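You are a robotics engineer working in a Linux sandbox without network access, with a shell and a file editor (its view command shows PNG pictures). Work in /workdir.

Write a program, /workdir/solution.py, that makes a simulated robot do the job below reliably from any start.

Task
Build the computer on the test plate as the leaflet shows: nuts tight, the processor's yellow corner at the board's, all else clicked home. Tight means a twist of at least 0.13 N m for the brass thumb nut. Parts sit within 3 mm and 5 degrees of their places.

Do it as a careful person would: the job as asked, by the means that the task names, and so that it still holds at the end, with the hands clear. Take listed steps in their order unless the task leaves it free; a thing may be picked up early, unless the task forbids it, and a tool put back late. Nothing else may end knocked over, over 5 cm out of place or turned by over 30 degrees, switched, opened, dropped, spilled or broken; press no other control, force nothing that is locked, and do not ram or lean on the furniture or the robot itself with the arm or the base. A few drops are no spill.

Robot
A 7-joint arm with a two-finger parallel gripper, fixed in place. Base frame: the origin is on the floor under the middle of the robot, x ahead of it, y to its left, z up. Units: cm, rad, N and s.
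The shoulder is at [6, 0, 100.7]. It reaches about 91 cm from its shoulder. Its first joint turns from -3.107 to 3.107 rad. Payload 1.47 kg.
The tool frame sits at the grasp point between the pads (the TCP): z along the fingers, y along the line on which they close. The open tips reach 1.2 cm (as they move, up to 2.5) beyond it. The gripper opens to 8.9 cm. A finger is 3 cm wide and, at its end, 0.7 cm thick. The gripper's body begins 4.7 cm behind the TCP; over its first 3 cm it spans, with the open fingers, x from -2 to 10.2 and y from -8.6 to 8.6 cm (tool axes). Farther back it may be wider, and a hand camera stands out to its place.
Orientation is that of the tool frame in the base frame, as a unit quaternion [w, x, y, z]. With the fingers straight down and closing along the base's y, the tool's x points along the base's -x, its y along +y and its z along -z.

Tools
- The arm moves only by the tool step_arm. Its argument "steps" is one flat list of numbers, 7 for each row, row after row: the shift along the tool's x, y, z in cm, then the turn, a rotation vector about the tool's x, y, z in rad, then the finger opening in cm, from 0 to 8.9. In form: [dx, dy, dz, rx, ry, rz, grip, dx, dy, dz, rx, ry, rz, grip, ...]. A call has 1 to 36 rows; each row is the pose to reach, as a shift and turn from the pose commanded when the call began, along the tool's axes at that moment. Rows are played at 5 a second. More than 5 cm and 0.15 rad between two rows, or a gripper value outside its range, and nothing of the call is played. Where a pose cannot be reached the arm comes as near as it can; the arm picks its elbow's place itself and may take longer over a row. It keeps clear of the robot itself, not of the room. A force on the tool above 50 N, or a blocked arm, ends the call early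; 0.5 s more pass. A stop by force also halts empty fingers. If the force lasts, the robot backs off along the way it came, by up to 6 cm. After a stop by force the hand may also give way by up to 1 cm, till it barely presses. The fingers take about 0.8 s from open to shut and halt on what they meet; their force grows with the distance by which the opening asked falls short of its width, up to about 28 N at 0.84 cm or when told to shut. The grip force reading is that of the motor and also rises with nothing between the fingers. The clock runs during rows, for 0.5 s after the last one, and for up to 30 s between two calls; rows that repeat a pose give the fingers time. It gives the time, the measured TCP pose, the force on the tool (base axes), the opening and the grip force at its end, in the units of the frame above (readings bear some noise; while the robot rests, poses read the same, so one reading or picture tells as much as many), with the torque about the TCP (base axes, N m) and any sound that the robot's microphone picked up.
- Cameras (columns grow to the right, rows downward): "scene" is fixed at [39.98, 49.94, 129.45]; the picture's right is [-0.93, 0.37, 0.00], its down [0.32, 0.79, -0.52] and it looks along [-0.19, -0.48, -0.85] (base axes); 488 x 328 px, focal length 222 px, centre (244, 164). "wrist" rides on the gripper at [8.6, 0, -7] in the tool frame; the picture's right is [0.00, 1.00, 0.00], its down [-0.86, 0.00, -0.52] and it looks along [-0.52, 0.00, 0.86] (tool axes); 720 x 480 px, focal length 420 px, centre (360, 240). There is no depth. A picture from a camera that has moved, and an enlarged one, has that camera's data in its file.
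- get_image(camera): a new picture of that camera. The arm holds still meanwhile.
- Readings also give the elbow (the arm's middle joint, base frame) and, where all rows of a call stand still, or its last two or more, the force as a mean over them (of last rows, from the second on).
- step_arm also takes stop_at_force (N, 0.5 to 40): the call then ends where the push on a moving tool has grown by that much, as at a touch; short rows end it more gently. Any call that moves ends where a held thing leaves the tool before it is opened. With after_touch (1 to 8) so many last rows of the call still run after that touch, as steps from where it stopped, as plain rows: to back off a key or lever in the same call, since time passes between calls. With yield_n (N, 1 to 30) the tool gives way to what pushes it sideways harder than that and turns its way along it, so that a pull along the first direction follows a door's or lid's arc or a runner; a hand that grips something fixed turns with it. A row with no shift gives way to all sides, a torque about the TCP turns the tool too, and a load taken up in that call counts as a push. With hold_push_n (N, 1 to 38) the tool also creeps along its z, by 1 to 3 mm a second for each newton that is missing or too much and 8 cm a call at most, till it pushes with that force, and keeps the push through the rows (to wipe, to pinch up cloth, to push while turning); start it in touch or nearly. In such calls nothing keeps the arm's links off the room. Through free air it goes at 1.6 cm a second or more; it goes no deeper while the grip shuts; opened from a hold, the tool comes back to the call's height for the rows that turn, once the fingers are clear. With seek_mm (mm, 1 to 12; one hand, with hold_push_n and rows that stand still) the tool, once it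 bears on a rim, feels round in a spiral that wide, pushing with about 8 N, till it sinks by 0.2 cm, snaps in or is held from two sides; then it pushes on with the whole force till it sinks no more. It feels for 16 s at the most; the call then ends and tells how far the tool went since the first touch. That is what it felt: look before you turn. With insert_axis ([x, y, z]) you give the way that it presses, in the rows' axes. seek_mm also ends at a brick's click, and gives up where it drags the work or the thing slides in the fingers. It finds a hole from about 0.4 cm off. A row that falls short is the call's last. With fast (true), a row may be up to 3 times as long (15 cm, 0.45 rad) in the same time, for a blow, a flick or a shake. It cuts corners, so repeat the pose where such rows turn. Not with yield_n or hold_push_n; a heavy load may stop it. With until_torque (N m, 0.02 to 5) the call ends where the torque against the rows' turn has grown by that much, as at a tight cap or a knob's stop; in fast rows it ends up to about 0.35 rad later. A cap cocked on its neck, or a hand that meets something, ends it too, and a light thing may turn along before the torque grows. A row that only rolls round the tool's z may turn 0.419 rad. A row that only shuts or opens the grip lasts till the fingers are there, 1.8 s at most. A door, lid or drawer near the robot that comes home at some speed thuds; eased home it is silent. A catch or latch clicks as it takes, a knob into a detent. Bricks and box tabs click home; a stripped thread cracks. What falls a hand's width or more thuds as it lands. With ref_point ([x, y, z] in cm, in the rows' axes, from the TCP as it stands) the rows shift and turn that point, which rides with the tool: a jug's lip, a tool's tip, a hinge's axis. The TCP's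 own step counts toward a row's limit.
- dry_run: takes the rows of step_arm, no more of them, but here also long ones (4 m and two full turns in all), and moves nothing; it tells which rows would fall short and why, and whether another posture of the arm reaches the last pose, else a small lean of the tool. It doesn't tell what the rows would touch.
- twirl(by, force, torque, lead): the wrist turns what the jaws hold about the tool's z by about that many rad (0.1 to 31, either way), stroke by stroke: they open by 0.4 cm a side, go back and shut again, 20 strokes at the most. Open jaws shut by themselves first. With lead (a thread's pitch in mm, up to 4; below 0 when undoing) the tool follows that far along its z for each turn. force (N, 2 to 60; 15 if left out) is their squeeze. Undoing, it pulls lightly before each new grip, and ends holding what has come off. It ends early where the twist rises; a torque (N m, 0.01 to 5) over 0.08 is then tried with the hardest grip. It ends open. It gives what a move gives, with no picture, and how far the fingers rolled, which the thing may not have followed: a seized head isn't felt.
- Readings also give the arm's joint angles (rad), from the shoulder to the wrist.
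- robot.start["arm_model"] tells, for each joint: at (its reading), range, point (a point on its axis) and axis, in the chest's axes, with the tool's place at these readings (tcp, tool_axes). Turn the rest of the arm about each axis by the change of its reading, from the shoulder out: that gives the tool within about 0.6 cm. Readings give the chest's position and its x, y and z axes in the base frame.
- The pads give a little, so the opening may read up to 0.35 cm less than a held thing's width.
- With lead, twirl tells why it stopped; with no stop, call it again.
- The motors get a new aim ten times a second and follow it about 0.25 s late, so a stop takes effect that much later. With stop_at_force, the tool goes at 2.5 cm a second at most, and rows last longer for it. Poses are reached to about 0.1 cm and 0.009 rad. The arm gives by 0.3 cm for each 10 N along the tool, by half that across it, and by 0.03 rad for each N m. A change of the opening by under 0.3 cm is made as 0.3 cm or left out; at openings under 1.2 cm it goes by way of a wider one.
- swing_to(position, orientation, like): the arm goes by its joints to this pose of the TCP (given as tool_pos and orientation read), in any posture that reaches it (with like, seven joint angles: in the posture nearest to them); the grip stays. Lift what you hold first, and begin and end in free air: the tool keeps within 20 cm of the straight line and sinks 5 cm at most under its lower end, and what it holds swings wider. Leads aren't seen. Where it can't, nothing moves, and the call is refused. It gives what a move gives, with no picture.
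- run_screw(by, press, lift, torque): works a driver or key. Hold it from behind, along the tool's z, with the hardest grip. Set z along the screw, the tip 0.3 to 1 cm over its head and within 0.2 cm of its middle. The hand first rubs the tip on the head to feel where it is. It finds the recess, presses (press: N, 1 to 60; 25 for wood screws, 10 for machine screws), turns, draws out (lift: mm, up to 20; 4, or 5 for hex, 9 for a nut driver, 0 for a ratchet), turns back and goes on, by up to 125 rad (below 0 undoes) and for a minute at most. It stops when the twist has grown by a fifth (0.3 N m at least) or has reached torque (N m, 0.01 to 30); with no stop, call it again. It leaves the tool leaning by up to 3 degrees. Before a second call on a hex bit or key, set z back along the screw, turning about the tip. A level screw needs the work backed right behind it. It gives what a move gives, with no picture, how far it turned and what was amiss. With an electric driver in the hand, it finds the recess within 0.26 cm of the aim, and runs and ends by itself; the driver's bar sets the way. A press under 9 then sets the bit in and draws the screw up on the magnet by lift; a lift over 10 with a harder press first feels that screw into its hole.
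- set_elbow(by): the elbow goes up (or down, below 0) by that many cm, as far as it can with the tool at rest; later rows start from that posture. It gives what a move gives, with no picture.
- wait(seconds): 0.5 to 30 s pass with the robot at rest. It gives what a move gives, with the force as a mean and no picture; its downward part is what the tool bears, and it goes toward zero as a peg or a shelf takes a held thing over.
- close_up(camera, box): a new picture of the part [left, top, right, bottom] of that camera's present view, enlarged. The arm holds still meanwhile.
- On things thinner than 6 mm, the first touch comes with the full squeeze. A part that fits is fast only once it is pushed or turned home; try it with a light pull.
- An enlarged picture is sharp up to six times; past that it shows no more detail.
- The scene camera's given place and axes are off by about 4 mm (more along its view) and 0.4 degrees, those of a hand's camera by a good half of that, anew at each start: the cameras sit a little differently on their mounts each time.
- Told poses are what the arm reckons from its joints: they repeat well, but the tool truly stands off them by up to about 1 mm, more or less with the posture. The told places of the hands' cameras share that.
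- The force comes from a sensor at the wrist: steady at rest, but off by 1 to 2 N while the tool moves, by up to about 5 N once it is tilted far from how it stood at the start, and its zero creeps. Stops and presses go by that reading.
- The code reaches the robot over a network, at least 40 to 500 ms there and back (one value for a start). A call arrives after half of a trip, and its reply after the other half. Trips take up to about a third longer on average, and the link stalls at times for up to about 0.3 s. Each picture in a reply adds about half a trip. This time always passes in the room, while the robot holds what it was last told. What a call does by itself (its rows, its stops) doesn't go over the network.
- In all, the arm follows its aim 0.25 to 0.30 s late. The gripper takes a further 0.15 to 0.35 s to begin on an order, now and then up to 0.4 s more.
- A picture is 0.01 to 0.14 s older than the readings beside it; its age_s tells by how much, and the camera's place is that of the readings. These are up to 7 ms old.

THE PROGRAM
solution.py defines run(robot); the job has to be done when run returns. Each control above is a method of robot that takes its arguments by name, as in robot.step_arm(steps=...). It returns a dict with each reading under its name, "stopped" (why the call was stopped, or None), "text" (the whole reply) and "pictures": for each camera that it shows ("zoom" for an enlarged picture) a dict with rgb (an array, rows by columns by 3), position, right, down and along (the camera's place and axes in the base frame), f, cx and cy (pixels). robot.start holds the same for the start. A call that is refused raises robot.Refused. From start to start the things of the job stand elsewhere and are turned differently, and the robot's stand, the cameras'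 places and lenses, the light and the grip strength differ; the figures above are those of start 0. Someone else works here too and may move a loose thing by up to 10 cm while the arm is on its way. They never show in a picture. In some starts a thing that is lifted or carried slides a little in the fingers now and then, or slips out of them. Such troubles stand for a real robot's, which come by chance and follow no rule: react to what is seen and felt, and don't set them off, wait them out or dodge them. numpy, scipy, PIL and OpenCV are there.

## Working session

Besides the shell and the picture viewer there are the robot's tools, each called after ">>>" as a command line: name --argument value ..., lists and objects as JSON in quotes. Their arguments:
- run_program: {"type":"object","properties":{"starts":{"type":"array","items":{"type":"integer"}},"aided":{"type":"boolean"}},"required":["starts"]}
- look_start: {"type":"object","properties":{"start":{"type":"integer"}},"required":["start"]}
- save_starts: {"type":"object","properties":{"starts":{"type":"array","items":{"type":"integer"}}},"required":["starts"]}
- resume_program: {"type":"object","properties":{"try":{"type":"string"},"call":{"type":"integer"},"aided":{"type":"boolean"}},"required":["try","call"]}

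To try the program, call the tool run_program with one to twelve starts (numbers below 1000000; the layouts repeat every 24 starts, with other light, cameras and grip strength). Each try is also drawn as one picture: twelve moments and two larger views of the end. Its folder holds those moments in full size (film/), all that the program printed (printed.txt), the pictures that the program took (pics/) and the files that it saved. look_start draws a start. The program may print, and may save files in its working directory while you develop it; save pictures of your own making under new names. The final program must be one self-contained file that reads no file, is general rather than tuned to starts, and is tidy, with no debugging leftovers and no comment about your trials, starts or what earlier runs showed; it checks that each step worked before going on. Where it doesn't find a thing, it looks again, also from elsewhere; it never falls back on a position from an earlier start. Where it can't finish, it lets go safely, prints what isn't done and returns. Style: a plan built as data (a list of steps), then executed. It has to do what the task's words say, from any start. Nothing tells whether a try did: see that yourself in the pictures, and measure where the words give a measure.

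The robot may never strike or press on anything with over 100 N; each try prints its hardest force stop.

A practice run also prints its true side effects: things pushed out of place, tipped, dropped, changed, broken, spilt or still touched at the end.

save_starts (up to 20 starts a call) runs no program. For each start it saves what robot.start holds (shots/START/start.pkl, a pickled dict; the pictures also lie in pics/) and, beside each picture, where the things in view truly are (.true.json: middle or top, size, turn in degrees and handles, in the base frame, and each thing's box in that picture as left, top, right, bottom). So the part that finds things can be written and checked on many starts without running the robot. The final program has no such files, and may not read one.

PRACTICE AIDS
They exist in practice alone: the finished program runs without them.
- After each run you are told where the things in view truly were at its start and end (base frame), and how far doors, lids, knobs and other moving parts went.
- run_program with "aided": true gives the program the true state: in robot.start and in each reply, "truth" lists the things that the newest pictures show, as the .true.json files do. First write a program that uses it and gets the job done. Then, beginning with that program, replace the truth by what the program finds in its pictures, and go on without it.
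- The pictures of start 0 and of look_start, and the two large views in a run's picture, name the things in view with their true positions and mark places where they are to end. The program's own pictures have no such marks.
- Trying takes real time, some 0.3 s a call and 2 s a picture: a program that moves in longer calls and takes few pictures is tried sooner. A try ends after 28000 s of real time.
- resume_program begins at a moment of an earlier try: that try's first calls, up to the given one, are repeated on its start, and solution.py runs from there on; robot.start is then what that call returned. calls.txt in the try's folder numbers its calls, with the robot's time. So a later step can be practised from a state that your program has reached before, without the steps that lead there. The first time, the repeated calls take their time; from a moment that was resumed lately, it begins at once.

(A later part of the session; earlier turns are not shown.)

```bash
cd /workdir/dev; wc -l src/*; cat src/40_arm.py
```

```text
   73 src/10_geometry.py
  345 src/20_shapes.py
  328 src/30_vision.py
  207 src/40_arm.py
  211 src/50_planning.py
  303 src/60_bench.py
  430 src/70_job.py
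 1897 total

# ------------------------------------------------------------------ the arm

SHOULDER = np.array([6, 0, 100.7])
UPPER_ARM, FOREARM, REACH = 29.77, 35.96, 64.8
WRIST, CRANK = 24.68, 7.6             # from the TCP back along the tool's axis, and from there aside to the wrist
GIVE_ALONG, GIVE_ACROSS = 0.03, 0.015  # cm for each newton


class Trouble(Exception):
    """Something did not go as planned."""


def hand(heading, tilt=0.0):
    """The fingers down and the camera toward the heading; then the fingers tilted that way."""
    return at(yaw=heading) @ spin(-Y * tilt) @ spin(X * np.pi)


def bearing(points):
    offsets = np.asarray(points) - SHOULDER
    return np.arctan2(offsets[..., 1], offsets[..., 0])


def stretch(tools):
    """How far the arm has to stretch for these tool poses."""
    axes = tools[..., :3, 2]
    wrists = tools[..., :3, 3] - WRIST * axes - SHOULDER
    along = (wrists * axes).sum(axis=-1)
    return np.hypot(np.linalg.norm(wrists - along[..., None] * axes, axis=-1) - CRANK, along)


def to_polar(tools):
    """Radius, bearing, height, lean (two components) and roll of tool poses, seen from the shoulder."""
    x, z, position = tools[..., :3, 0], tools[..., :3, 2], tools[..., :3, 3]
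    turn = bearing(position)
    level_x = x + x[..., 2:] / (1 - z[..., 2:] + 1e-9) * (z - Z)
    lean, toward = np.arccos(np.clip(-z[..., 2], -1, 1)), np.arctan2(z[..., 1], z[..., 0]) - turn
    return np.stack([np.linalg.norm((position - SHOULDER)[..., :2], axis=-1), turn, position[..., 2],
                     lean * np.sin(toward), -lean * np.cos(toward),
                     wrap(np.arctan2(level_x[..., 1], level_x[..., 0]) - turn)], axis=-1)


def from_polar(rows):
    radius, turn, height, lean_x, lean_y, roll = np.transpose(rows)
    tools = np.tile(np.eye(4), (len(rows), 1, 1))
    turns = [np.outer(turn, Z), np.outer(lean_x, X) + np.outer(lean_y, Y), np.outer(roll, Z), X * np.pi]
    first, second, third, last = (Rotation.from_rotvec(vectors).as_matrix() for vectors in turns)
    tools[:, :3, :3] = first @ second @ third @ last
    tools[:, :3, 3] = np.c_[SHOULDER[0] + radius * np.cos(turn), radius * np.sin(turn), height]
    return tools


def posture(tools):
    """Joint angles close to those that reach tool poses with the elbow straight over the arm."""
    _, turn, _, _, lean_y, roll = np.moveaxis(to_polar(tools), -1, 0)
    x, y, z = np.moveaxis(tools[..., :3, 3] - WRIST * tools[..., :3, 2] - SHOULDER, -1, 0)
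    out, up = np.hypot(x, y) - CRANK * np.cos(lean_y), z + CRANK * np.sin(lean_y)
    bend = np.arccos(np.clip((out ** 2 + up ** 2 - UPPER_ARM ** 2 - FOREARM ** 2) / (2 * UPPER_ARM * FOREARM), -1, 1))
    shoulder = np.arctan2(out, up) - np.arctan2(FOREARM * np.sin(bend), UPPER_ARM + FOREARM * np.cos(bend)) - 0.18
    elbow, heading = bend + 0.39, np.arctan2(y, x)
    return np.stack([heading, shoulder, 0 * x, elbow, 0 * x, np.pi - shoulder - elbow + lean_y, heading - turn - roll], axis=-1)


def swing_path(ends, shares):
    """The polar poses that the tool goes through when the joints turn evenly between two of them."""
    first, last = posture(from_polar(ends))
    turn, shoulder, _, elbow, _, wrist, _ = (first + shares[:, None] * (last - first)).T
    upper, lower, lean = shoulder + 0.18, shoulder + elbow - 0.21, shoulder + elbow + wrist - np.pi
    radius = UPPER_ARM * np.sin(upper) + FOREARM * np.sin(lower) + CRANK * np.cos(lean) - WRIST * np.sin(lean)
    rise = UPPER_ARM * np.cos(upper) + FOREARM * np.cos(lower) - CRANK * np.sin(lean) - WRIST * np.cos(lean)
    return np.c_[radius, turn, SHOULDER[2] + rise, 0 * turn, lean, np.interp(shares, (0, 1), ends[:, 5])]


def strain(tools):
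    """How awkward these tool poses are for the arm; infinite where it cannot take them.

    With both the shoulder and the wrist straight it loses a freedom and does not hold still."""
    lean_x, lean_y, roll = np.moveaxis(to_polar(tools), -1, 0)[3:]
    lean, reach = np.hypot(lean_x, lean_y), stretch(tools)
    bent = np.linalg.norm(posture(tools)[..., [1, 5]], axis=-1)
    cost = (0.15 * np.maximum(reach - 61, 0) ** 2 + 0.1 * np.maximum(26 - reach, 0) ** 2
            + 0.1 * roll ** 2 + 4 * lean ** 2 + 10 * lean_x ** 2 + 20 * np.maximum(0.3 - bent, 0))
    return np.where((19 < reach) & (reach < REACH) & (lean < 1.07) & (abs(roll) < 2.8 - 0.6 * lean) & (bent > 0.16),
                    cost, np.inf)


def pulled_in(tool):
    """The tool pose, moved toward the shoulder until it is in easy reach."""
    while stretch(tool) > REACH - 0.7:
        tool = pose(0.3 * unit((SHOULDER - tool[:3, 3]) * (1, 1, 0))) @ tool
    return tool


class Arm:
    """The robot's controls, in terms of tool poses."""

    def __init__(self, robot):
        self.robot, self.snaps = robot, 0
        self.read(robot.start, np.eye(4))
        self.grip = min(self.gap, 8.9)

    def read(self, reply, aim):
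        """Takes the readings, and the pose commanded as far as they bear it out."""
        self.pose = pose(reply["tool_pos"], Rotation.from_quat(np.roll(reply["orientation"], -1)).as_matrix())
        self.gap, self.joints, self.stopped = reply["finger_gap"], reply["joint angles"], reply.get("stopped")
        self.force = np.array(reply.get("mean force", reply["ft_force"]))
        self.torque = np.array(reply["wrist_torque"])
        self.snaps += sum(line.count("snap") + line.count("click")
                          for line in reply.get("text", "").splitlines() if line.startswith("heard"))
        distance, angle = apart(aim, self.pose)
        self.aim = aim if distance < 0.15 and angle < 0.012 and not self.stopped else self.pose

    @property
    def askew(self):
        """Whether the elbow or the wrist has drifted out of the arm's upright plane."""
        return abs(self.joints[2]) > 0.6 or abs(self.joints[4]) > 1

    @property
    def polar(self):
        row = to_polar(self.aim)
        row[5] = wrap(row[5] + self.joints[6]) - self.joints[6]
        return row

    def play(self, tools, **options):
        """Goes through these tool poses, one a row, unless something stops the arm."""
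        for first in range(0, len(tools), 30):
            rows = tools[first:first + 30]
            steps = [np.r_[shift[:3, 3], turn_of(shift), self.grip] for shift in inverse(self.aim) @ rows]
            try:
                self.read(self.robot.step_arm(steps=np.ravel(steps).tolist(), **options), rows[-1])
            except self.robot.Refused as refusal:
                raise Trouble(f"a move was refused: {refusal}") from refusal
            if not self.stopped and apart(self.pose, rows[-1])[0] > 1.5:
                self.stopped = "it fell short"
            if self.stopped:
                return

    def must_arrive(self):
        if self.stopped:
            raise Trouble(f"the arm was stopped on its way: {self.stopped}")

    def follow(self, path, pace):
        """Moves along rows of polar coordinates, at so many cm a row, easing in and out."""
        tools = from_polar(path)
        lengths = [max(distance / pace, angle / min(0.13, pace / 25))
                   for distance, angle in map(apart, tools[:-1], tools[1:])]
        progress = np.cumsum([0, *lengths])
        if progress[-1] > 0.01:
            speeds = np.ones(int(progress[-1]) + 3)
            speeds[[0, -1]], speeds[[1, -2]] = 0.3, 0.7
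            marks = np.cumsum(speeds) / speeds.sum() * progress[-1]
            self.play(from_polar(np.transpose([np.interp(marks, progress, column) for column in path.T])))
            self.must_arrive()

    def tool_at(self, joints):
        model, frame = self.robot.start["arm_model"], pose(SHOULDER * Z)
        for angle, reading, axis, point in zip(joints, model["at"], model["axis"], model["point"]):
            frame = frame @ turned(np.eye(4), np.multiply(axis, angle - reading), point)
        return frame @ pose(model["tcp"], np.transpose(model["tool_axes"]))

    def swing(self, tool, joints):
        """Goes to a pose by the joints, in the posture nearest to these; tells whether it could."""
        try:
            self.read(self.robot.swing_to(
                position=tool[:3, 3].tolist(), like=joints.tolist(),
                orientation=np.roll(Rotation.from_matrix(tool[:3, :3]).as_quat(), 1).tolist()), tool)
        except self.robot.Refused:
            trace('REFUSED')
            return False
        self.must_arrive()
        return True

    def unwind(self, tool):
        """Brings the elbow back over the arm on the way to a pose; if need be in stages, with the forearm raised."""
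        if self.swing(tool, posture(tool)):
            return
        raised = np.array(self.joints)
        raised[[1, 3, 4, 5]] = -0.15, 1.6, 0, 1.2
        for goal in (raised, posture(tool)):
            start = np.array(self.joints)
            for joints in start + spaced(abs(goal - start).max(), 0.6)[1:, None] * (goal - start):
                self.swing(self.tool_at(joints), joints)
        self.glide(tool)

    def line(self, goal, pace):
        """Poses on the straight way to a pose near by."""
        distance, angle = apart(self.aim, goal)
        start, turn = self.aim, turn_of(goal @ inverse(self.aim))
        return [pose(share * (goal - start)[:3, 3]) @ turned(start, share * turn, start[:3, 3])
                for share in [*spaced(max(distance / pace, angle / 0.08), 1)[1:], 1]]

    def glide(self, goal, pace=1.0):
        self.play(self.line(goal, pace))
        self.must_arrive()

    def probe(self, shift, force, pace=0.15):
        """Moves by this shift at the most; tells whether a push of this force stopped it."""
        self.play(self.line(pose(shift) @ self.aim, pace), stop_at_force=force)
        return bool(self.stopped)

    def rest(self, rows=2, **options):
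        self.play([self.aim] * rows, **options)

        if opening != self.grip:
            self.grip = opening
            self.rest()
```

```bash
cd /workdir/dev; cat src/70_job.py | head -c 29000
```

```text
# ------------------------------------------------------------------ the job

# A part, what it goes on, its seat there, how far above the seat it can first touch, and how it is fixed.
Step = namedtuple("Step", "part host seat rim fasten")

HELD = (0.06, 0.03, 0.25, 0.005, 0.015, 0.005)   # doubt about a part in the fingers, in the tool's axes
SAGGING = (0.1, 0.1, 0.25, 0.03, 0.03, 0.01)     # the same for the board, which is held off its middle
THREAD, PITCH, TIGHT = 0.49, 0.07, 0.15          # a nut's travel, its travel per turn, its twist in N m
PUSH, PULL = 33, 7                               # newtons: enough to click any part home; a light pull
TRIES = 9


class Job:
    def __init__(self, robot):
        self.arm = Arm(robot)
        self.bench = Bench(self.arm)
        self.move, self.seat = None, None  # the move under way, and where on its host it brings the part
        self.origin = self.gripped = None  # the part's pose when the fingers shut, and that in the tool's frame
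        self.failed = []                   # for each mishap in this step, the move that was under way

    def carry_out(self, plan):
        pending = list(plan)
        try:
            self.bench.explore()
            keep(self, pending)
            while pending:
                self.attempt(pending[0])
                pending.pop(0)
                keep(self, pending)
        except Trouble as trouble:
            trace('GAVE UP', trouble)
            print(f"Stopped: {trouble}. Not done:", ", ".join(step.part for step in pending))
        self.clear_away()

    def clear_away(self):
        """Puts back what is still held, and takes the hand out of the way."""
        try:
            for part in self.bench.held():
                self.set_down(part, self.origin)
            self.bench.travel(pulled_in(pose(10 * Z) @ self.arm.aim))
        except Trouble as trouble:
            print(f"The hand could not be cleared: {trouble}.")

    def attempt(self, step):
        """Works on a step till it is done; after a mishap it goes on from what it then sees."""
        part, host, self.failed = self.bench.things[step.part], self.bench.things[step.host], []
        for _ in range(TRIES):
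            try:
                if self.advance(step, part, host):
                    return
            except Trouble as trouble:
                trace('TROUBLE', step.part, trouble)
                show('trouble', self.bench.view(), [part])
                self.failed.append(self.move)
                if len(self.failed) > 1 and not any(self.failed[-2:]):
                    raise
                self.back_off(part)
        raise Trouble(f"the {step.part} could not be fitted")

    def holding(self):
        return -self.move.grasp.slack < self.arm.gap - self.move.grasp.width < 0.2

    def back_off(self, part):
        """Frees the hand after a mishap. A part that is still held and comes away stays in the fingers."""
        arm = self.arm
        arm.rest()
        if part.host is arm and self.holding() and not arm.probe(1.5 * Z, PULL) and self.holding():
            return
        part.put_on(None)
        self.bench.fallen.setdefault(part.name, [part.pose, self.move.source] if self.move else [part.pose])
        if arm.grip < arm.gap - 0.2:
            arm.set_grip(min(arm.gap + 1, 8.9))
        arm.probe(2.5 * Z, PULL, pace=0.5)

    def advance(self, step, part, host):
        """Moves a part to its seat, or to a stop on the way there; tells whether it is fitted."""
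        if part.host is self.arm and sum(move is self.move for move in self.failed) > 2:
            self.set_down(part, self.origin)
        if part.host is not self.arm:
            caught = self.prepare(step, part, host)
            if not self.take(part):
                if not caught:
                    raise Trouble(f"the {part.name} does not come up")
                (Job.tighten if part.shape is NUT else Job.press_home)(self, part, host, self.seat)
                return True
        if self.move.final or part.shape is BOARD:
            self.line_up(part, host, self.seat @ self.move.lean, step.rim)
            step.fasten(self, part, host, self.seat)
        else:
            self.set_down(part, self.move.target)
        return self.move.final

    def prepare(self, step, part, host):
        """Finds the part and plans its next move; tells whether it is in its seat already, in part or fully."""
        bench, self.move = self.bench, None
        if np.linalg.norm(part.centre - host.centre) > 15 if part.shape is BOARD else self.failed:
            bench.find(host)
        bench.find(part)
        goal, shunned = host.pose @ step.seat, [move.source @ move.grasp.frame for move in self.failed if move]
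        move = plan_move(part, goal, self.stops(part, goal), bench.terrain(part), shunned)
        distance, angle = min((apart(frame, goal) for frame in part.shape.variants(part.pose)), key=lambda miss: miss[1])
        caught = move.final and distance < step.rim + 0.2 and angle < 0.15
        self.move = move._replace(source=pose(part.pose[:3, 3], move.target[:3, :3])) if caught else move
        self.seat = inverse(host.pose) @ move.target
        trace('move', to_polar(move.source @ move.grasp.frame), to_polar(move.target @ move.grasp.frame), move.grasp.width, move.final, move.stroke, caught)
        return caught

    def stops(self, part, goal):
        """Where a part can be left for a while; it is not laid further from upright than it is."""
        shape, spots = part.shape, self.bench.free_spots(part, 2 if part.pose[2, 2] > -0.5 else 5)
        if shape is BOARD:
            return [Stop(goal @ at(yaw=np.pi))]

        def laid(up, height=0):
            return [pose(spot + height * Z) @ at(yaw=yaw) @ shape.resting(up) for spot in spots
                    for yaw in np.arange(0, 2 * np.pi / (shape.symmetry if abs(up[2]) == 1 else 1) - 0.01, np.pi / 6)]

        stops = [Stop(frame) for up in shape.rests for frame in laid(up)
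                 if up[2] > part.pose[2, 2] - 0.5 and not (up[2] and shape in (MEMORY, DONGLE, CARD))]
        if part.pose[2, 2] < -0.5:  # upside down: let go far enough tipped, it rolls over
            up = unit(X + Z * (0.27 if shape in (CELL, PROCESSOR) else -0.4))
            stops += [Stop(frame, 3 * height, HANDLING) for height in (0.3, 1.5, 3.3, 4.5) for frame in laid(up, height)]
        if shape in (MEMORY, CARD) and part.pose[2, 2] < 0.9:
            stops += self.ledges(part, goal)
        return stops

    def ledges(self, part, goal):
        """Stops for a toppled card or memory module: flat on the fan, with its upper edge overhanging."""
        shape, terrain, stops = part.shape, self.bench.terrain(part), []
        for up, top in product(shape.rests[1:], FAN.variants(self.bench.things["fan"].pose @ at(z=1.4))):
            shift = (2.5 - 0.7 * shape.feel[2], 0, -(shape.outline @ up).min())
            frame = top @ pose(shift, np.array([Z, np.cross(up, Z), up]))
            scooping, fitting = grasp_costs(shape, [tipped_up(shape, frame), goal], terrain)
            stops.append(Stop(frame, 0, HANDLING + (scooping + np.minimum(fitting, 50)).min()))
        return stops

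    def take(self, part):
        """Grasps the part; tells whether it comes up under a light pull."""
        arm, grasp = self.arm, self.move.grasp
        tool = (self.scoop if is_toppled(part) and abs(grasp.frame[2, 1]) < 0.5 else self.straddle)(part, grasp)
        arm.set_grip(0)
        trace('grip', arm.gap, grasp.width, (tool - arm.pose)[:3, 3], arm.force)
        if not self.holding():
            raise Trouble(f"the {part.name} is not between the fingers as it should be")
        miss = inverse(arm.pose) @ tool
        self.gripped = pose(miss[:3, 3] * (1, 0, 1)) @ spin(turn_of(miss) * Y) @ inverse(grasp.frame)
        part.host, part.offset = arm, self.gripped
        self.origin = part.pose
        stuck = arm.probe(1.3 * Z, PULL, pace=0.3)
        trace('lift', stuck, arm.force)
        if stuck:
            self.ease_off()
        self.must_hold(part)
        return not stuck

    def draw_near(self, part, tool, opened):
        """Stops short of a tool pose for a last look at the part."""
        self.bench.travel(pulled_in(tool @ pose(-5 * Z)), opened)
        if self.bench.refit(part, [self.bench.view()], 0.6, LYING) < SEEN:
            raise Trouble(f"the {part.name} is no longer where it was")

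    def straddle(self, part, grasp):
        """Lowers the open fingers round the part; gives the tool pose of the grasp."""
        arm, bench = self.arm, self.bench
        part.pose = self.move.source
        tool, heights = part.pose @ grasp.frame, place(part.pose, part.shape.outline)[:, 2]
        if np.ptp(heights) < 0.7:
            part.pose = pose(Z * bench.feel(np.r_[part.centre[:2], heights.max()], 0.5, [pose(axes=tool[:3, :3])])) @ part.pose
        self.draw_near(part, tool, grasp.opened)
        if part.shape.symmetry == ROUND and abs(part.pose[2, 2]) > 0.9:
            part.pose = pose(part.pose[:3, 3], self.move.source[:3, :3])
        tool = part.pose @ grasp.frame
        bench.travel(pose((grasp.depth + 0.4) * Z) @ tool)
        lowest = tool[:3, 3] - max(0.38 - grasp.depth, 0) * Z
        if arm.probe(lowest - arm.aim[:3, 3], 4, pace=0.3) and arm.pose[2, 3] - tool[2, 3] > 0.3 * grasp.depth:
            raise Trouble(f"the fingers met something on their way round the {part.name}")
        return tool

    def scoop(self, part, grasp):
        """Slips a finger under a part's overhanging edge and tips it up between the pads; gives the tool pose."""
        arm, opened = self.arm, grasp.opened + grasp.depth
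        self.draw_near(part, tipped_up(part.shape, part.pose) @ grasp.frame, opened)
        tipped = tipped_up(part.shape, part.pose)
        tool, back = tipped @ grasp.frame, tipped[:3, 2]
        down = -np.sign(tool[2, 1]) * tool[:3, 1]
        underside = ((place(part.pose, part.shape.outline) - tool[:3, 3]) @ down).max()
        self.bench.travel(pose((underside + 0.12 - opened / 2) * down + (grasp.depth + 1) * back) @ tool)
        arm.probe(-(grasp.depth + 1.4) * back, 3, pace=0.2)
        show('under', self.bench.view(), [part])
        trace('under', arm.stopped, (arm.pose - tool)[:3, 3] @ back)
        arm.glide(pose(0.1 * back + grasp.depth * np.sin(SCOOP) * Z) @ arm.aim, 0.3)
        arm.set_grip(0)
        show('tipped', self.bench.view(), [])
        trace('shut', arm.gap, arm.force)
        arm.glide(pose(part.shape.feel[2] * np.sin(SCOOP) * Z) @ arm.aim, 0.4)
        return arm.pose

    def must_hold(self, part):
        if not self.holding():
            raise Trouble(f"the {part.name} has slipped out of the fingers")

    def find_in_hand(self, part, views):
        """Sees how far a part has slid in the fingers. Unlike what is behind it, it is the same in all views."""
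        for view in views:
            view.told = views[-1].told
        trials = []
        for slide in np.arange(-0.3, min(self.move.grasp.depth, 1.3), 0.3):
            part.offset = pose(slide * Z) @ self.gripped
            share = fit([part], views, [SAGGING if part.shape is BOARD else HELD], 0.3, axes=self.arm.pose[:3, :3])[0]
            least = min(contrast(part.shape, part.pose, [view], 0.08)[0] for view in views)
            trials.append((share + least - 0.15 * abs(slide), part.offset))
        part.offset = max(trials, key=lambda trial: trial[0])[1]
        trace('held', part.name, max(t[0] for t in trials), place(part.offset, part.shape.mark.centre) - place(self.gripped, part.shape.mark.centre), turn_of(part.offset @ inverse(self.gripped)) * 1000, self.arm.gap, np.array([t[0] for t in trials]))
        show('hover', view, [part], list(self.bench.things.values()))

    def line_up(self, part, host, seat, rim):
        """Brings the held part just over its seat, going by pictures that show both."""
        arm, bench = self.arm, self.bench

        def hovering(height):
            return pose((rim + height) * Z) @ host.pose @ seat @ inverse(part.offset)

        bench.travel(pulled_in(hovering(2)))
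        views = [bench.view()]
        if part.shape is not BOARD and not bench.confirm(host, views[0]):
            bench.find(host)
            bench.travel(pulled_in(hovering(2)))
            views = [bench.view()]
        self.find_in_hand(part, views)
        arm.glide(hovering(0.9))
        views.append(bench.view())
        self.find_in_hand(part, views)
        if part.shape is not BOARD:
            bench.confirm(host, views[1])
        arm.play(arm.line(hovering(0.3), 0.5), stop_at_force=4)

    def height(self, part, host, seat):
        return (inverse(host.pose @ seat) @ part.pose)[2, 3]

    def lower(self, part, host, seat, force=3):
        """Lowers the held part till it touches; gives how far above its seat that is."""
        slid = max(0, (part.offset - self.gripped)[2, 3])
        touched = self.arm.probe(-(self.height(part, host, seat) + slid + 0.4 + force * GIVE_ALONG) * Z, force, pace=0.1)
        self.arm.rest()
        trace('lowered', touched, (inverse(host.pose @ seat) @ part.pose)[:3, 3], self.arm.force)
        self.must_hold(part)
        if not touched:
            raise Trouble(f"the {part.name} touched nothing")
        return self.height(part, host, seat)

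    def release(self, part, host):
        self.arm.set_grip(self.move.grasp.opened)
        part.put_on(host)
        self.arm.glide(pose((self.move.grasp.depth + 0.6) * Z) @ self.arm.aim, 0.6)

    def set_down(self, part, frame):
        self.bench.travel(pulled_in(pose(2 * Z) @ frame @ inverse(self.gripped)))
        self.arm.glide(pose(2 * Z) @ frame @ inverse(self.gripped))
        self.arm.probe(-2.4 * Z, 3, pace=0.12)
        self.must_hold(part)
        self.release(part, None)
        part.pose = pose(part.pose[:3, 3] * (1, 1, 0) + frame[2, 3] * Z, frame[:3, :3])

    def check_seat(self, part, host, seat):
        """Looks whether the part sits in its place; in doubt, once more from elsewhere."""
        arm, bench = self.arm, self.bench
        bench.travel(pulled_in(arm.aim @ pose(-4 * Z)), max(arm.grip, 5))
        if not (self.seated(part, host, seat, bench.view())
                or self.seated(part, host, seat, bench.look_at(part.centre, 18 + part.shape.radius))):
            raise Trouble(f"the {part.name} is not in its place")

    def seated(self, part, host, seat, view):
        bench, part.pose = self.bench, host.pose @ seat
        bench.confirm(host, view)
        quality = bench.refit(part, [view], 0.4, LYING)
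        miss = inverse(seat) @ part.offset
        trace('SEATED', part.name, quality, miss[:3, 3], turn_of(miss), self.arm.snaps)
        part.pose = host.pose @ seat
        return (quality > SEEN - 0.1 and np.linalg.norm(miss[:3, 3]) < 0.25
                and (part.shape is not PROCESSOR or abs(turn_of(miss)[2]) < 0.08))

    def lay_board(self, board, plate, seat):
        if self.lower(board, plate, seat) > 0.25:
            self.lower(board, plate, seat, 8)
        self.release(board, None)
        board.pose = plate.pose @ seat
        views = [self.bench.look_at(board.centre, 30, roll) for roll in (-0.8, 0.8)]
        self.bench.refit(board, views, 1, FREE_HEIGHT)
        self.bench.refit(plate, views, 1)
        miss = inverse(plate.pose @ seat) @ board.pose
        trace('SEATED board', miss[:3, 3], turn_of(miss))
        if np.linalg.norm(miss[:3, 3]) > 0.3:
            raise Trouble("the motherboard is not down on the studs")
        board.pose = pose(-miss[2, 3] * Z) @ board.pose
        if self.move.final:
            plate.host, plate.offset = board, inverse(seat)

    def lay_in(self, part, host, seat):
        if self.lower(part, host, seat) > 0.11:
            self.seek(5)
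        self.release(part, host)
        self.check_seat(part, host, seat)

    def press_in(self, part, host, seat):
        snaps = self.arm.snaps
        self.lower(part, host, seat)
        self.release(part, host)
        self.press_till_click(part, host, seat, snaps)

    def push_in(self, part, host, seat):
        arm, snaps = self.arm, self.arm.snaps
        self.lower(part, host, seat)
        for _ in range(2):
            if arm.snaps == snaps and self.height(part, host, seat) < 0.3:
                self.bear_down(0.5)
            if arm.snaps == snaps:
                self.seek(PUSH)
                trace('after seek', (inverse(host.pose @ seat) @ part.pose)[:3, 3], arm.snaps - snaps)
        if arm.snaps == snaps and self.height(part, host, seat) > 0.3:
            raise Trouble(f"the {part.name} did not go in")
        self.release(part, host)
        self.press_till_click(part, host, seat, snaps)

    def press_till_click(self, part, host, seat, snaps):
        for _ in range(2):
            if self.arm.snaps == snaps:
                self.press(part, host, seat)
        if self.arm.snaps == snaps:
            raise Trouble(f"the {part.name} did not click")
        self.check_seat(part, host, seat)

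    def press_home(self, part, host, seat):
        """Makes sure of a part that sits in its seat and withstands a pull."""
        self.release(part, host)
        self.press(part, host, seat)
        self.check_seat(part, host, seat)

    def bear_down(self, travel):
        """Pushes straight down, allowing for the way the arm gives."""
        arm = self.arm
        axis = arm.pose[:3, 2]
        give = GIVE_ACROSS * Z + (GIVE_ALONG - GIVE_ACROSS) * axis * axis[2]
        arm.probe(-travel * Z - 1.3 * PUSH * give, PUSH, pace=0.12)
        trace('pushed', bool(arm.stopped), arm.force, arm.snaps)
        self.ease_off()

    def ease_off(self):
        arm = self.arm
        arm.rest()
        if np.linalg.norm(arm.force) > 5:
            axis = arm.pose[:3, 2]
            give = GIVE_ACROSS * arm.force + (GIVE_ALONG - GIVE_ACROSS) * axis * (axis @ arm.force)
            arm.glide(pose(0.85 * give) @ arm.aim, 0.3)
            trace('eased', arm.force)

    def seek(self, force):
        self.arm.rest(8, hold_push_n=force, seek_mm=3, insert_axis=(-self.arm.aim[2, :3]).tolist())
        trace('seek', self.arm.stopped, self.arm.force)
        self.ease_off()

    def press(self, part, host, seat):
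        self.bench.come_over(place(host.pose @ seat, part.shape.feel), self.height(part, host, seat) + 0.6)
        self.arm.probe(-2 * Z, 3)
        self.bear_down(0.3)
        self.arm.glide(pose(1.5 * Z) @ self.arm.aim)

    def screw_on(self, nut, board, seat):
        if self.lower(nut, board, seat) > THREAD + 0.17:
            self.seek(6)
        trace('after seek', (inverse(board.pose @ seat) @ nut.pose)[:3, 3], self.arm.force)
        if abs(self.height(nut, board, seat) - THREAD) > 0.28:
            raise Trouble(f"the {nut.name} did not slip onto its stud")
        self.tighten(nut, board, seat)

    def tighten(self, nut, board, seat):
        """Turns the nut stroke by stroke till the twist has stopped it more than once.

        Between strokes the hand moves over by as much as the stud was pushing it aside."""
        arm, move = self.arm, self.move
        start, axis, total, stalls = arm.pose, nut.pose[:3, 3], 0, 0
        while True:
            arm.set_grip(0)
            if stalls:
                angle = self.turn(axis, -0.6, pace=0.08, until_torque=TIGHT)
            else:
                angle = self.turn(axis, -move.stroke, push=0.08 * (total < 7), until_torque=TIGHT)
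            stalls, total = (stalls + 1) * ("torque" in (arm.stopped or "")), total - angle
            trace('stroke', angle, total, stalls, arm.force, arm.torque, arm.gap)
            if stalls == (2 if total > 5 * THREAD / PITCH else 4):
                break
            if total > 14 * THREAD / PITCH:
                raise Trouble(f"the {nut.name} turns without getting tight")
            gripping = arm.force
            arm.set_grip(move.grasp.opened)
            aside = GIVE_ACROSS * (gripping - arm.force) * (1, 1, 0)
            trace('aside', aside * 10)
            axis, start = axis + aside, pose(aside) @ start
            self.turn(axis, -angle, end=pose(-min(total * PITCH / (2 * np.pi), THREAD) * Z) @ start)
        self.release(nut, board)
        self.check_seat(nut, board, seat)

    def turn(self, axis, angle, pace=0.4, push=0.0, end=None, **options):
        """Turns the hand about an upright axis, following the thread down; gives the angle reached."""
        arm = self.arm
        start, upright = arm.aim, arm.aim[2, 2] < -0.9995
        angles = angle * spaced(angle, pace if upright else min(pace, 0.14))[1:]
        tools = [pose((min(a, 0) * PITCH / (2 * np.pi) - push) * Z) @ turned(start, a * Z, axis) for a in angles]
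        arm.play(tools + [end] * (end is not None), fast=bool(upright), **options)
        return angle / 2 + wrap(np.arctan2(*(arm.pose @ inverse(start))[1::-1, 0]) - angle / 2)


PLAN = [
    Step("motherboard", "test plate", at(z=BOARD_LEVEL), 1.0, Job.lay_board),
    *[Step(name, "motherboard", at(x, y), STUD_TOP - BOARD_LEVEL, Job.screw_on)
      for name, (x, y) in zip(LOOSE_PARTS, STUDS)],
    Step("processor", "motherboard", at(0.5, 2, 0.36), 0.2, Job.lay_in),
    Step("coin cell", "motherboard", at(6, -1.3, 0.4), 0.2, Job.press_in),
    Step("heat sink", "motherboard", at(0.5, 2, 0.8), 0.95, Job.push_in),
    Step("fan", "motherboard", at(0.5, 2, 3.4), 0.45, Job.push_in),
    Step("second memory module", "motherboard", at(0, -4.3, 0.22), 0.95, Job.push_in),
    Step("first memory module", "motherboard", at(0, -6.8, 0.22), 0.95, Job.push_in),
    Step("dongle", "motherboard", at(6.2, 4.8, 0.42), 0.95, Job.push_in),
    Step("power module", "motherboard", at(9.2, 1.5, 0.2), 0.95, Job.push_in),
    Step("graphics card", "motherboard", at(-7.2, 1.2, 0.22), 0.55, Job.push_in),
]


def run(robot):
    Job(robot).carry_out(PLAN)
```

```bash
cd /workdir/dev; cat src/60_bench.py; cat src/10_geometry.py
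```

```text
# ------------------------------------------------------------------ the bench

# Camera stations for a look over the whole bench: bearing in degrees, height, tilt of the hand.
SURVEY = ([(turn, 129, 0.71) for turn in (58, 34, 10, -14, -38)] + [(turn, 117, 0.35) for turn in (-30, -7, 16, 39)])
LOOSE_PARTS = {**{f"{which} nut": NUT for which in ("first", "second", "third", "fourth")},
               "heat sink": SINK, "fan": FAN, "power module": MODULE}
KNOWN = (0.15, 0.15, 0.05, 0.002, 0.002, 0.01)  # doubt about a thing that has been seen from close by
SEEN, SURE = 0.42, 0.6  # the quality of fit at which a thing counts as seen, and as surely seen


class Bench:
    """What is known of the things on the bench, and the moves and looks that rest on it."""

    def __init__(self, arm):
        self.arm, self.things, self.mount = arm, {}, np.eye(4)
        self.fallen = {}  # for each thing that has been lost track of, poses in which it may be
        self.shifts = cycle([(0, 0, 0), (11, 0, -0.15), (-11, 0, -0.08)])
        self.level = 74.0  # a bench's usual height, until it has been touched
        self.clutter = np.zeros(MAP_CELLS, np.float32)  # the height of what is not part of the job
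        self.ground = np.ones(MAP_CELLS, bool)          # where a small part could lie

    def terrain(self, left_out=None):
        standing = [thing for thing in self.others(left_out) if thing.host is not self.arm]
        return Terrain(standing, self.level, self.clutter)

    def held(self):
        return [thing for thing in self.things.values() if thing.host is self.arm]

    def travel(self, tool, grip=None):
        """Moves the hand, with what it holds, through free air."""
        arm = self.arm
        tips, body = hand_points(round(arm.gap, 1), round(max(arm.gap, grip or 0), 1))
        load = [place(thing.offset, skin(solid.min(axis=0), solid.max(axis=0), 1.5))
                for thing in self.held() for solid in thing.shape.solids[:4]]
        start, goal, askew, pace = arm.polar, to_polar(tool), arm.askew, 2 if load else 3.5
        swung = askew or np.linalg.norm(((goal - start) * POLAR_SCALE)[[0, 1, 5]]) > SWING
        points = np.vstack([tips[::7], body[::2], *load])
        up, across, down = self.terrain().route(start, goal, points, 19 * askew, swung, bool(load))
        arm.grip = arm.grip if grip is None else grip
        if swung:
            arm.follow(up, pace)
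            beyond = from_polar(across)[-1]
            if askew:
                arm.unwind(beyond)
            elif arm.askew or not arm.swing(beyond, posture(beyond)):
                down = np.vstack([across, down])
            arm.follow(down, pace)
        else:
            arm.follow(np.vstack([up, across, down]), pace)
        arm.rest(1)
        if np.linalg.norm(arm.pose[:3, 3] - tool[:3, 3]) > 1:
            raise Trouble("the arm did not get to where it was sent")

    def view(self):
        arm = self.arm
        return View(arm.robot.get_image(camera="wrist")["pictures"]["wrist"], arm.pose[:3, 3], arm.gap, self.mount)

    def look_at(self, point, distance=22, roll=0.0, slant=0.0):
        """Takes a picture of a point from above or at a slant, where the shut fingers do not hide it."""
        tools, preference = [], []
        for tilt, extra in product((0, 0.15, 0.35, 0.55, 0.75, 0.9), np.arange(-6, 7) * 0.4):
            frame = hand(bearing(point) + roll + extra, tilt)
            tools.append(pose(point - place(frame @ CAMERA, distance * unit(Z - 0.15 * Y))) @ frame)
            preference.append(3 * extra ** 2 + 25 * (tilt + slant - 0.55) ** 2)
        self.travel(self.terrain().best(tools, 0, preference), grip=0)
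        return self.view()

    def look_round(self, point, distance):
        return [self.look_at(point, distance, roll, slant) for roll, slant in ((-1.05, 0.5), (0, -0.35), (1.05, 0.5))]

    def survey(self):
        """Pictures of the whole bench; each time from slightly different places."""
        views, shift = [], next(self.shifts)
        for turn, height, tilt in np.add(SURVEY, shift):
            frame = hand(np.radians(turn), tilt)
            station = SHOULDER * (1, 1, 0) + place(at(yaw=np.radians(turn)), (42, 0, height))
            self.travel(pose(station - place(frame, CAMERA[:3, 3])) @ frame, grip=0)
            views.append(self.view())
        return views

    def come_over(self, point, height, frames=None):
        """Brings the tips of the shut fingers to this height over a point."""
        frames = frames or [hand(heading, tilt) for heading in np.arange(16) * np.pi / 8 for tilt in TILTS[:11]]
        tools = [pose(point + 0.3 * Z - lowest_point(frame, 0)) @ frame for frame in frames]
        tool = pose((height - 0.3) * Z) @ (self.terrain().best(tools, 0) if len(tools) > 1 else tools[0])
        self.travel(pulled_in(pose(1.5 * Z) @ tool), grip=0)
        self.arm.glide(tool)

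    def feel(self, point, doubt, frames=None):
        """Touches a point from above; gives by how much it lies higher than was thought."""
        self.come_over(point, doubt, frames)
        if not self.arm.probe(-2 * doubt * Z, 2.5, pace=0.12):
            raise Trouble("the fingers touched nothing")
        self.arm.rest()
        error = self.arm.pose[2, 3] + lowest_point(self.arm.pose, 0)[2] - point[2]
        self.arm.glide(pose(Z) @ self.arm.aim)
        trace('feel', error)
        return error

    def explore(self):
        """Finds everything, the bench's height, and how the camera truly sits on the hand."""
        views = self.survey()
        for name, shape in (("parts holder", STOCKED_HOLDER), ("test plate", PLATE), ("motherboard", BOARD)):
            views += self.pick_out({name: shape}, views)
        holder, plate, board = self.things.values()
        for name, (shape, pocket) in POCKETS.items():
            self.things[name] = Thing(name, shape, holder.pose @ pocket, holder)
        self.map_clutter(views)
        rise = self.feel(place(plate.pose, PLATE.feel), 2) + plate.pose[2, 3] - self.level
        self.level += rise
        for thing, height in ((holder, HOLDER_TOP), (plate, 0), (board, REST_LEVEL)):
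            thing.pose = pose(Z * (self.level + height - thing.pose[2, 3])) @ thing.pose
        near = [self.look_at(place(holder.pose, (5, -3, 0)), distance, roll)
                for distance, roll in ((24, -2.4), (30, -1.4), (20, 0), (30, 1.4), (24, 2.4))]
        for reach in (0.6, 0.3):
            fit([holder], near, [LYING], reach, calibrate=True)
        trace('mount', self.mount[:3, 3], turn_of(self.mount) * 1000, 'level', self.level)
        fit([plate, board], views, [LYING, LYING], 0.5)
        holder.shape = HOLDER
        self.pick_out(LOOSE_PARTS, views + near)
        self.map_clutter(views)
        show('survey', views[1], list(self.things.values()))
        show('near', views[6], [])

    def map_clutter(self, views):
        """Whatever hides the bench's own colour, and is no thing of the job, stands in the way."""
        plate, size = self.things["test plate"], MAP_CELLS[::-1]
        around = place(plate.pose, [(x, y, 0) for x in range(-13, 14) for y in (-12, 12)])
        samples = [view.values(view.project(around)[0], 1.4) for view in views]
        colour = np.median(np.vstack([values[clear > 0] for values, clear in samples]), axis=0)
        square = np.array([(x, y, self.level) for x in (30, 70) for y in (-20, 20)])
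        bare, shown, pale, open_to_view = np.zeros((4, *MAP_CELLS), bool)
        for view in views:
            free, layer = np.ones_like(view.clear), np.float32(view.channels(1.4))
            for thing in self.things.values():
                for solid in thing.shape.solids:
                    outline = cv2.convexHull(view.project(place(thing.pose, solid))[0].astype(np.int32))
                    cv2.fillConvexPoly(free, outline, 0)
            free = view.clear * cv2.erode(free, np.ones((9, 9), np.uint8))
            alike = np.linalg.norm((layer - colour)[..., 1:4], axis=2) < 0.45 * np.linalg.norm(colour[1:4])
            warp = cv2.getPerspectiveTransform(np.float32(view.project(square)[0]), np.float32(cells(square)))
            for total, mask in ((bare, free * alike), (shown, view.clear), (open_to_view, free),
                                (pale, free * (layer[..., 0] > colour[0] + 0.08))):
                total |= cv2.warpPerspective(mask, warp, size, flags=cv2.INTER_NEAREST) > 0
        other = cv2.morphologyEx(np.uint8(open_to_view & ~bare), cv2.MORPH_OPEN, np.ones((8, 8), np.uint8))
        large = cv2.morphologyEx(other | ~shown, cv2.MORPH_OPEN, np.ones((75, 75), np.uint8))
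        tall = large & (cv2.blur(np.float32(pale | ~shown), (80, 80)) > 0.4)
        cv2.circle(tall, cells(SHOULDER).tolist(), 62 * MAP_SCALE, 0, -1)
        self.ground = large == 0
        inward = cv2.distanceTransform(widened(tall, 1.5), cv2.DIST_L2, 3) / MAP_SCALE
        self.clutter = np.maximum(np.float32(3.5) * other, 4 * inward)
        board = self.things["motherboard"]
        cv2.fillConvexPoly(self.clutter, cv2.convexHull(cells(place(board.pose, corners((-6, -6, 0), (6, 6, 0))))), 2.5)

    def supports(self, point):
        """The heights of what a small part might lie on at this point."""
        heights = [self.level] if read_map(self.ground, point + corners((-3, -3, 0), (3, 3, 0))).any() else []
        for name in ("parts holder", "test plate", "motherboard"):
            slab = self.things[name].shape.solids[0]
            inside = (slab.max(axis=0) - abs(place(inverse(self.things[name].pose), point)))[:2].min()
            if inside > -2:
                heights = (heights if inside < 3 else []) + [place(self.things[name].pose, slab)[:, 2].max()]
        return heights

    def pick_out(self, wanted, views):
        """Finds the wanted things in the views, or in further ones, which it gives."""
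        further = []
        for shape in dict.fromkeys(wanted.values()):
            names = [name for name in wanted if wanted[name] is shape]
            for attempt in range(3):
                hits = self.candidates(shape, shape.rests if attempt else shape.rests[:1], views + further)
                for quality, thing in distinct(hits)[:len(names) + 2]:
                    if names and quality < SURE:
                        further.append(self.look_at(thing.centre, 22 + shape.radius, 0.5 * attempt))
                        quality = self.refit(thing, further[-1:], 1)
                    trace('candidate', names[:1], quality, thing.pose)
                    if names and quality > (SEEN + SURE) / 2:
                        thing.name = names.pop(0)
                        self.things[thing.name] = thing
                if not names:
                    break
                further += self.survey()
            else:
                raise Trouble(f"the {names[0]} was not found")
        return further

    def others(self, thing=None):
        return [other for other in self.things.values() if other is not thing and other.name not in self.fallen]

    def candidates(self, shape, rests, views, supports=None):
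        """Where the views may show this shape, apart from the things already known."""
        known = self.others()
        height = {PLATE: 0, STOCKED_HOLDER: 0, BOARD: REST_LEVEL - 0.16}.get(shape)
        levels = (supports or self.supports) if height is None else lambda _: [self.level + height]
        return [(quality, thing) for up in rests
                for quality, thing in detect(shape, up, views, self.level + (height or 0), levels, known, self.doubt(shape))
                if quality > SEEN - 0.2 and is_new(thing, known)]

    def hypotheses(self, shape, views, hints, middle, reach):
        """Poses around a point that a lost thing may have: near the hints, or lying any way up on anything."""
        terrain = self.terrain()

        def supports(point):
            heights = self.supports(point)
            top = max(read_map(terrain.fine, point), read_map(terrain.clutter, point))
            if top < self.level + 3.2 and all(abs(top - height) > 0.3 for height in heights):
                heights.append(top)
            return heights if np.linalg.norm((point - middle)[:2]) < reach else []

        hinted = [Thing("", shape, frame) for frame in hints]
        hits = [(track(thing, views, 1.2, 0.3, LYING, self.others()) + 0.02, thing) for thing in hinted]
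        return self.possible(hits + self.candidates(shape, shape.rests, views, supports))

    def possible(self, hits):
        """The hits, best first, that are neither sunk into something nor things already known."""
        heights, known = self.terrain().fine, self.others()
        return [(quality, thing) for quality, thing in best_first(hits)
                if place(thing.pose, thing.shape.outline)[:, 2].min() > self.level - 0.35
                and thing.centre[2] > read_map(heights, thing.centre) - 1 and is_new(thing, known)]

    def scrutinise(self, shape, views, hints, middle):
        """The pose, level or leaning, that fits close views of a lost thing best: (quality, thing)."""
        hits = self.hypotheses(shape, views, hints, middle, shape.radius + 1)[:5]
        for _, level in hits[:]:
            raised, leaning = Thing("", shape, level.pose), Thing("", shape, tumble(shape, level.pose, views))
            hits += [(refine(raised, views, FREE_HEIGHT, self.others()) - 0.02, raised),
                     (refine(leaning, views, LEANING, self.others()) - 0.06, leaning)]
        trace('scrutinised', [(round(float(q), 2), brief(t.pose)) for q, t in self.possible(hits)[:3]])
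        return self.possible(hits)[:1]

    def search_for(self, thing):
        """Finds a thing that has fallen or been moved: around where it was, then all over the bench."""
        shape, hints, found = thing.shape, self.fallen[thing.name], []
        middle = np.r_[thing.centre[:2], read_map(self.terrain().fine, thing.centre) + 0.5]
        for distance in (24, 42, None, None):
            views = self.look_round(middle, distance + shape.radius) if distance else self.survey()
            for _, guess in distinct(self.hypotheses(shape, views, hints, middle, distance or np.inf))[:2]:
                views = self.look_round(guess.centre, 18 + shape.radius)
                for quality, best in self.scrutinise(shape, views, [guess.pose], guess.centre):
                    stayed = any(apart(best.pose, frame)[0] < 0.8 for frame in hints)
                    if shape in PRINTS and not stayed:
                        best.pose = by_print(best, views)
                    found = best_first(found + [(quality + 0.1 * stayed, best)])
                    show('found', views[1], [best], self.others())
                if found and found[0][0] > SURE:
                    return found[0][1].pose
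        if not found or found[0][0] < (SEEN + SURE) / 2:
            raise Trouble(f"the {thing.name} was not found")
        return found[0][1].pose

    @staticmethod
    def doubt(shape):
        return LEANING if shape is MODULE else LYING

    def refit(self, thing, views, span, doubt=None):
        """Fits a thing where it was thought to be, and near there; gives how well the better of the two fits."""
        doubt, others, unmoved = doubt or self.doubt(thing.shape), self.others(thing), Thing("", thing.shape, thing.pose)
        swing = np.pi if thing.shape is PROCESSOR else span / max(thing.shape.radius, 4)
        quality, thing.pose = best_first([(refine(unmoved, views, doubt, others), unmoved.pose),
                                          (track(thing, views, span, swing, doubt, others), thing.pose)])[0]
        trace('refit', thing.name, quality)
        show('refit', views[-1], [thing], self.others(thing))
        return quality

    def confirm(self, thing, view):
        """Refines a thing's pose if the view shows it about where it was thought to be."""
        before = thing.pose
        share = fit([thing], [view], [KNOWN], 0.3, self.others(thing))[0]
        trace('confirm', thing.name, share, (thing.pose - before)[:3, 3])
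        show('confirm', view, [thing], self.others(thing))
        if share >= 0.5 or self.refit(thing, [view], 1, LYING) > SURE:
            return True
        thing.pose = before
        return False

    def find(self, thing):
        """Looks at a thing where it was last seen, and searches for it if it is not there."""
        if thing.name not in self.fallen:
            before, middle = thing.pose, place(thing.pose, thing.shape.outline.mean(axis=0))
            distance = 18 + thing.shape.radius
            views = self.look_round(middle, distance + 2) if thing.shape is MODULE else [self.look_at(middle, distance)]
            if self.refit(thing, views, 1.2) > SURE:
                return
            thing.pose, self.fallen[thing.name] = before, [before]
        trace('LOST', thing.name)
        thing.pose = self.search_for(thing)
        del self.fallen[thing.name]
        show('FOUND', self.view(), [thing], self.others(thing))

    def free_spots(self, part, count):
        """Up to so many places for a part, in easy reach and with bare bench around them."""
        terrain, near = self.terrain(part), self.things["test plate"].centre
        free = self.ground & (self.clutter == 0) & (terrain.fat < self.level + 0.05)
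        room = cv2.distanceTransform(np.uint8(free), cv2.DIST_L2, 3) / MAP_SCALE
        points = np.array([(x, y, self.level) for x in range(20, 80, 2) for y in range(-60, 60, 2)])
        merit = (np.minimum(read_map(room, points), 7) - 0.12 * abs(np.linalg.norm(points[:, :2], axis=1) - 52)
                 - 0.03 * np.linalg.norm(points - near, axis=1) - 100 * (read_map(room, points) < 3.6))
        spots = []
        while len(spots) < count and merit.max() > -50:
            spots.append(points[merit.argmax()])
            merit[np.linalg.norm(points - spots[-1], axis=1) < 10] -= 100
        return spots
"""Builds the computer on the test plate, in the order of the leaflet.

Things are found by fitting the outlines of their models to wrist pictures. Grasps and
put-downs are chosen against a height map of the bench. Each part is lined up with its
seat in one picture of both, pushed home, and checked by sound, touch and sight.
Lengths are in cm, angles in rad; a pose is a 4 x 4 matrix.
"""
from collections import namedtuple
from functools import lru_cache
from itertools import cycle, product

import cv2
import numpy as np
from scipy.spatial.transform import Rotation

# ------------------------------------------------------------------ geometry

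X, Y, Z = np.eye(3)


def pose(position=(0, 0, 0), axes=np.eye(3)):
    matrix = np.eye(4)
    matrix[:3, :3], matrix[:3, 3] = axes, position
    return matrix


def spin(vector):
    """The pose that turns by a rotation vector."""
    return pose(axes=cv2.Rodrigues(np.asarray(vector, float))[0])


def at(x=0.0, y=0.0, z=0.0, yaw=0.0):
    return pose((x, y, z)) @ spin(Z * yaw)


def inverse(frame):
    return pose(-frame[:3, 3] @ frame[:3, :3], frame[:3, :3].T)


def place(frame, points):
    return np.asarray(points) @ frame[:3, :3].T + frame[:3, 3]


def turned(frame, vector, pivot):
    """The frame turned about a point, by a rotation vector in the base's axes."""
    return pose(pivot) @ spin(vector) @ pose(-np.asarray(pivot)) @ frame


def turn_of(frame):
    return Rotation.from_matrix(frame[:3, :3]).as_rotvec()


def apart(a, b):
    """Distance and angle between two poses."""
    return np.linalg.norm(a[:3, 3] - b[:3, 3]), np.linalg.norm(turn_of(inverse(a) @ b))


def unit(vectors):
    return vectors / (np.linalg.norm(vectors, axis=-1, keepdims=True) + 1e-12)


def wrap(angle):
    return (angle + np.pi) % (2 * np.pi) - np.pi


def corners(low, high):
    return np.array(list(product(*zip(low, high))), float)


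def spaced(length, spacing):
    """Fractions from 0 to 1 that divide a length into steps no longer than the spacing."""
    return np.linspace(0, 1, int(np.ceil(abs(length) / spacing - 1e-9)) + 1)
```

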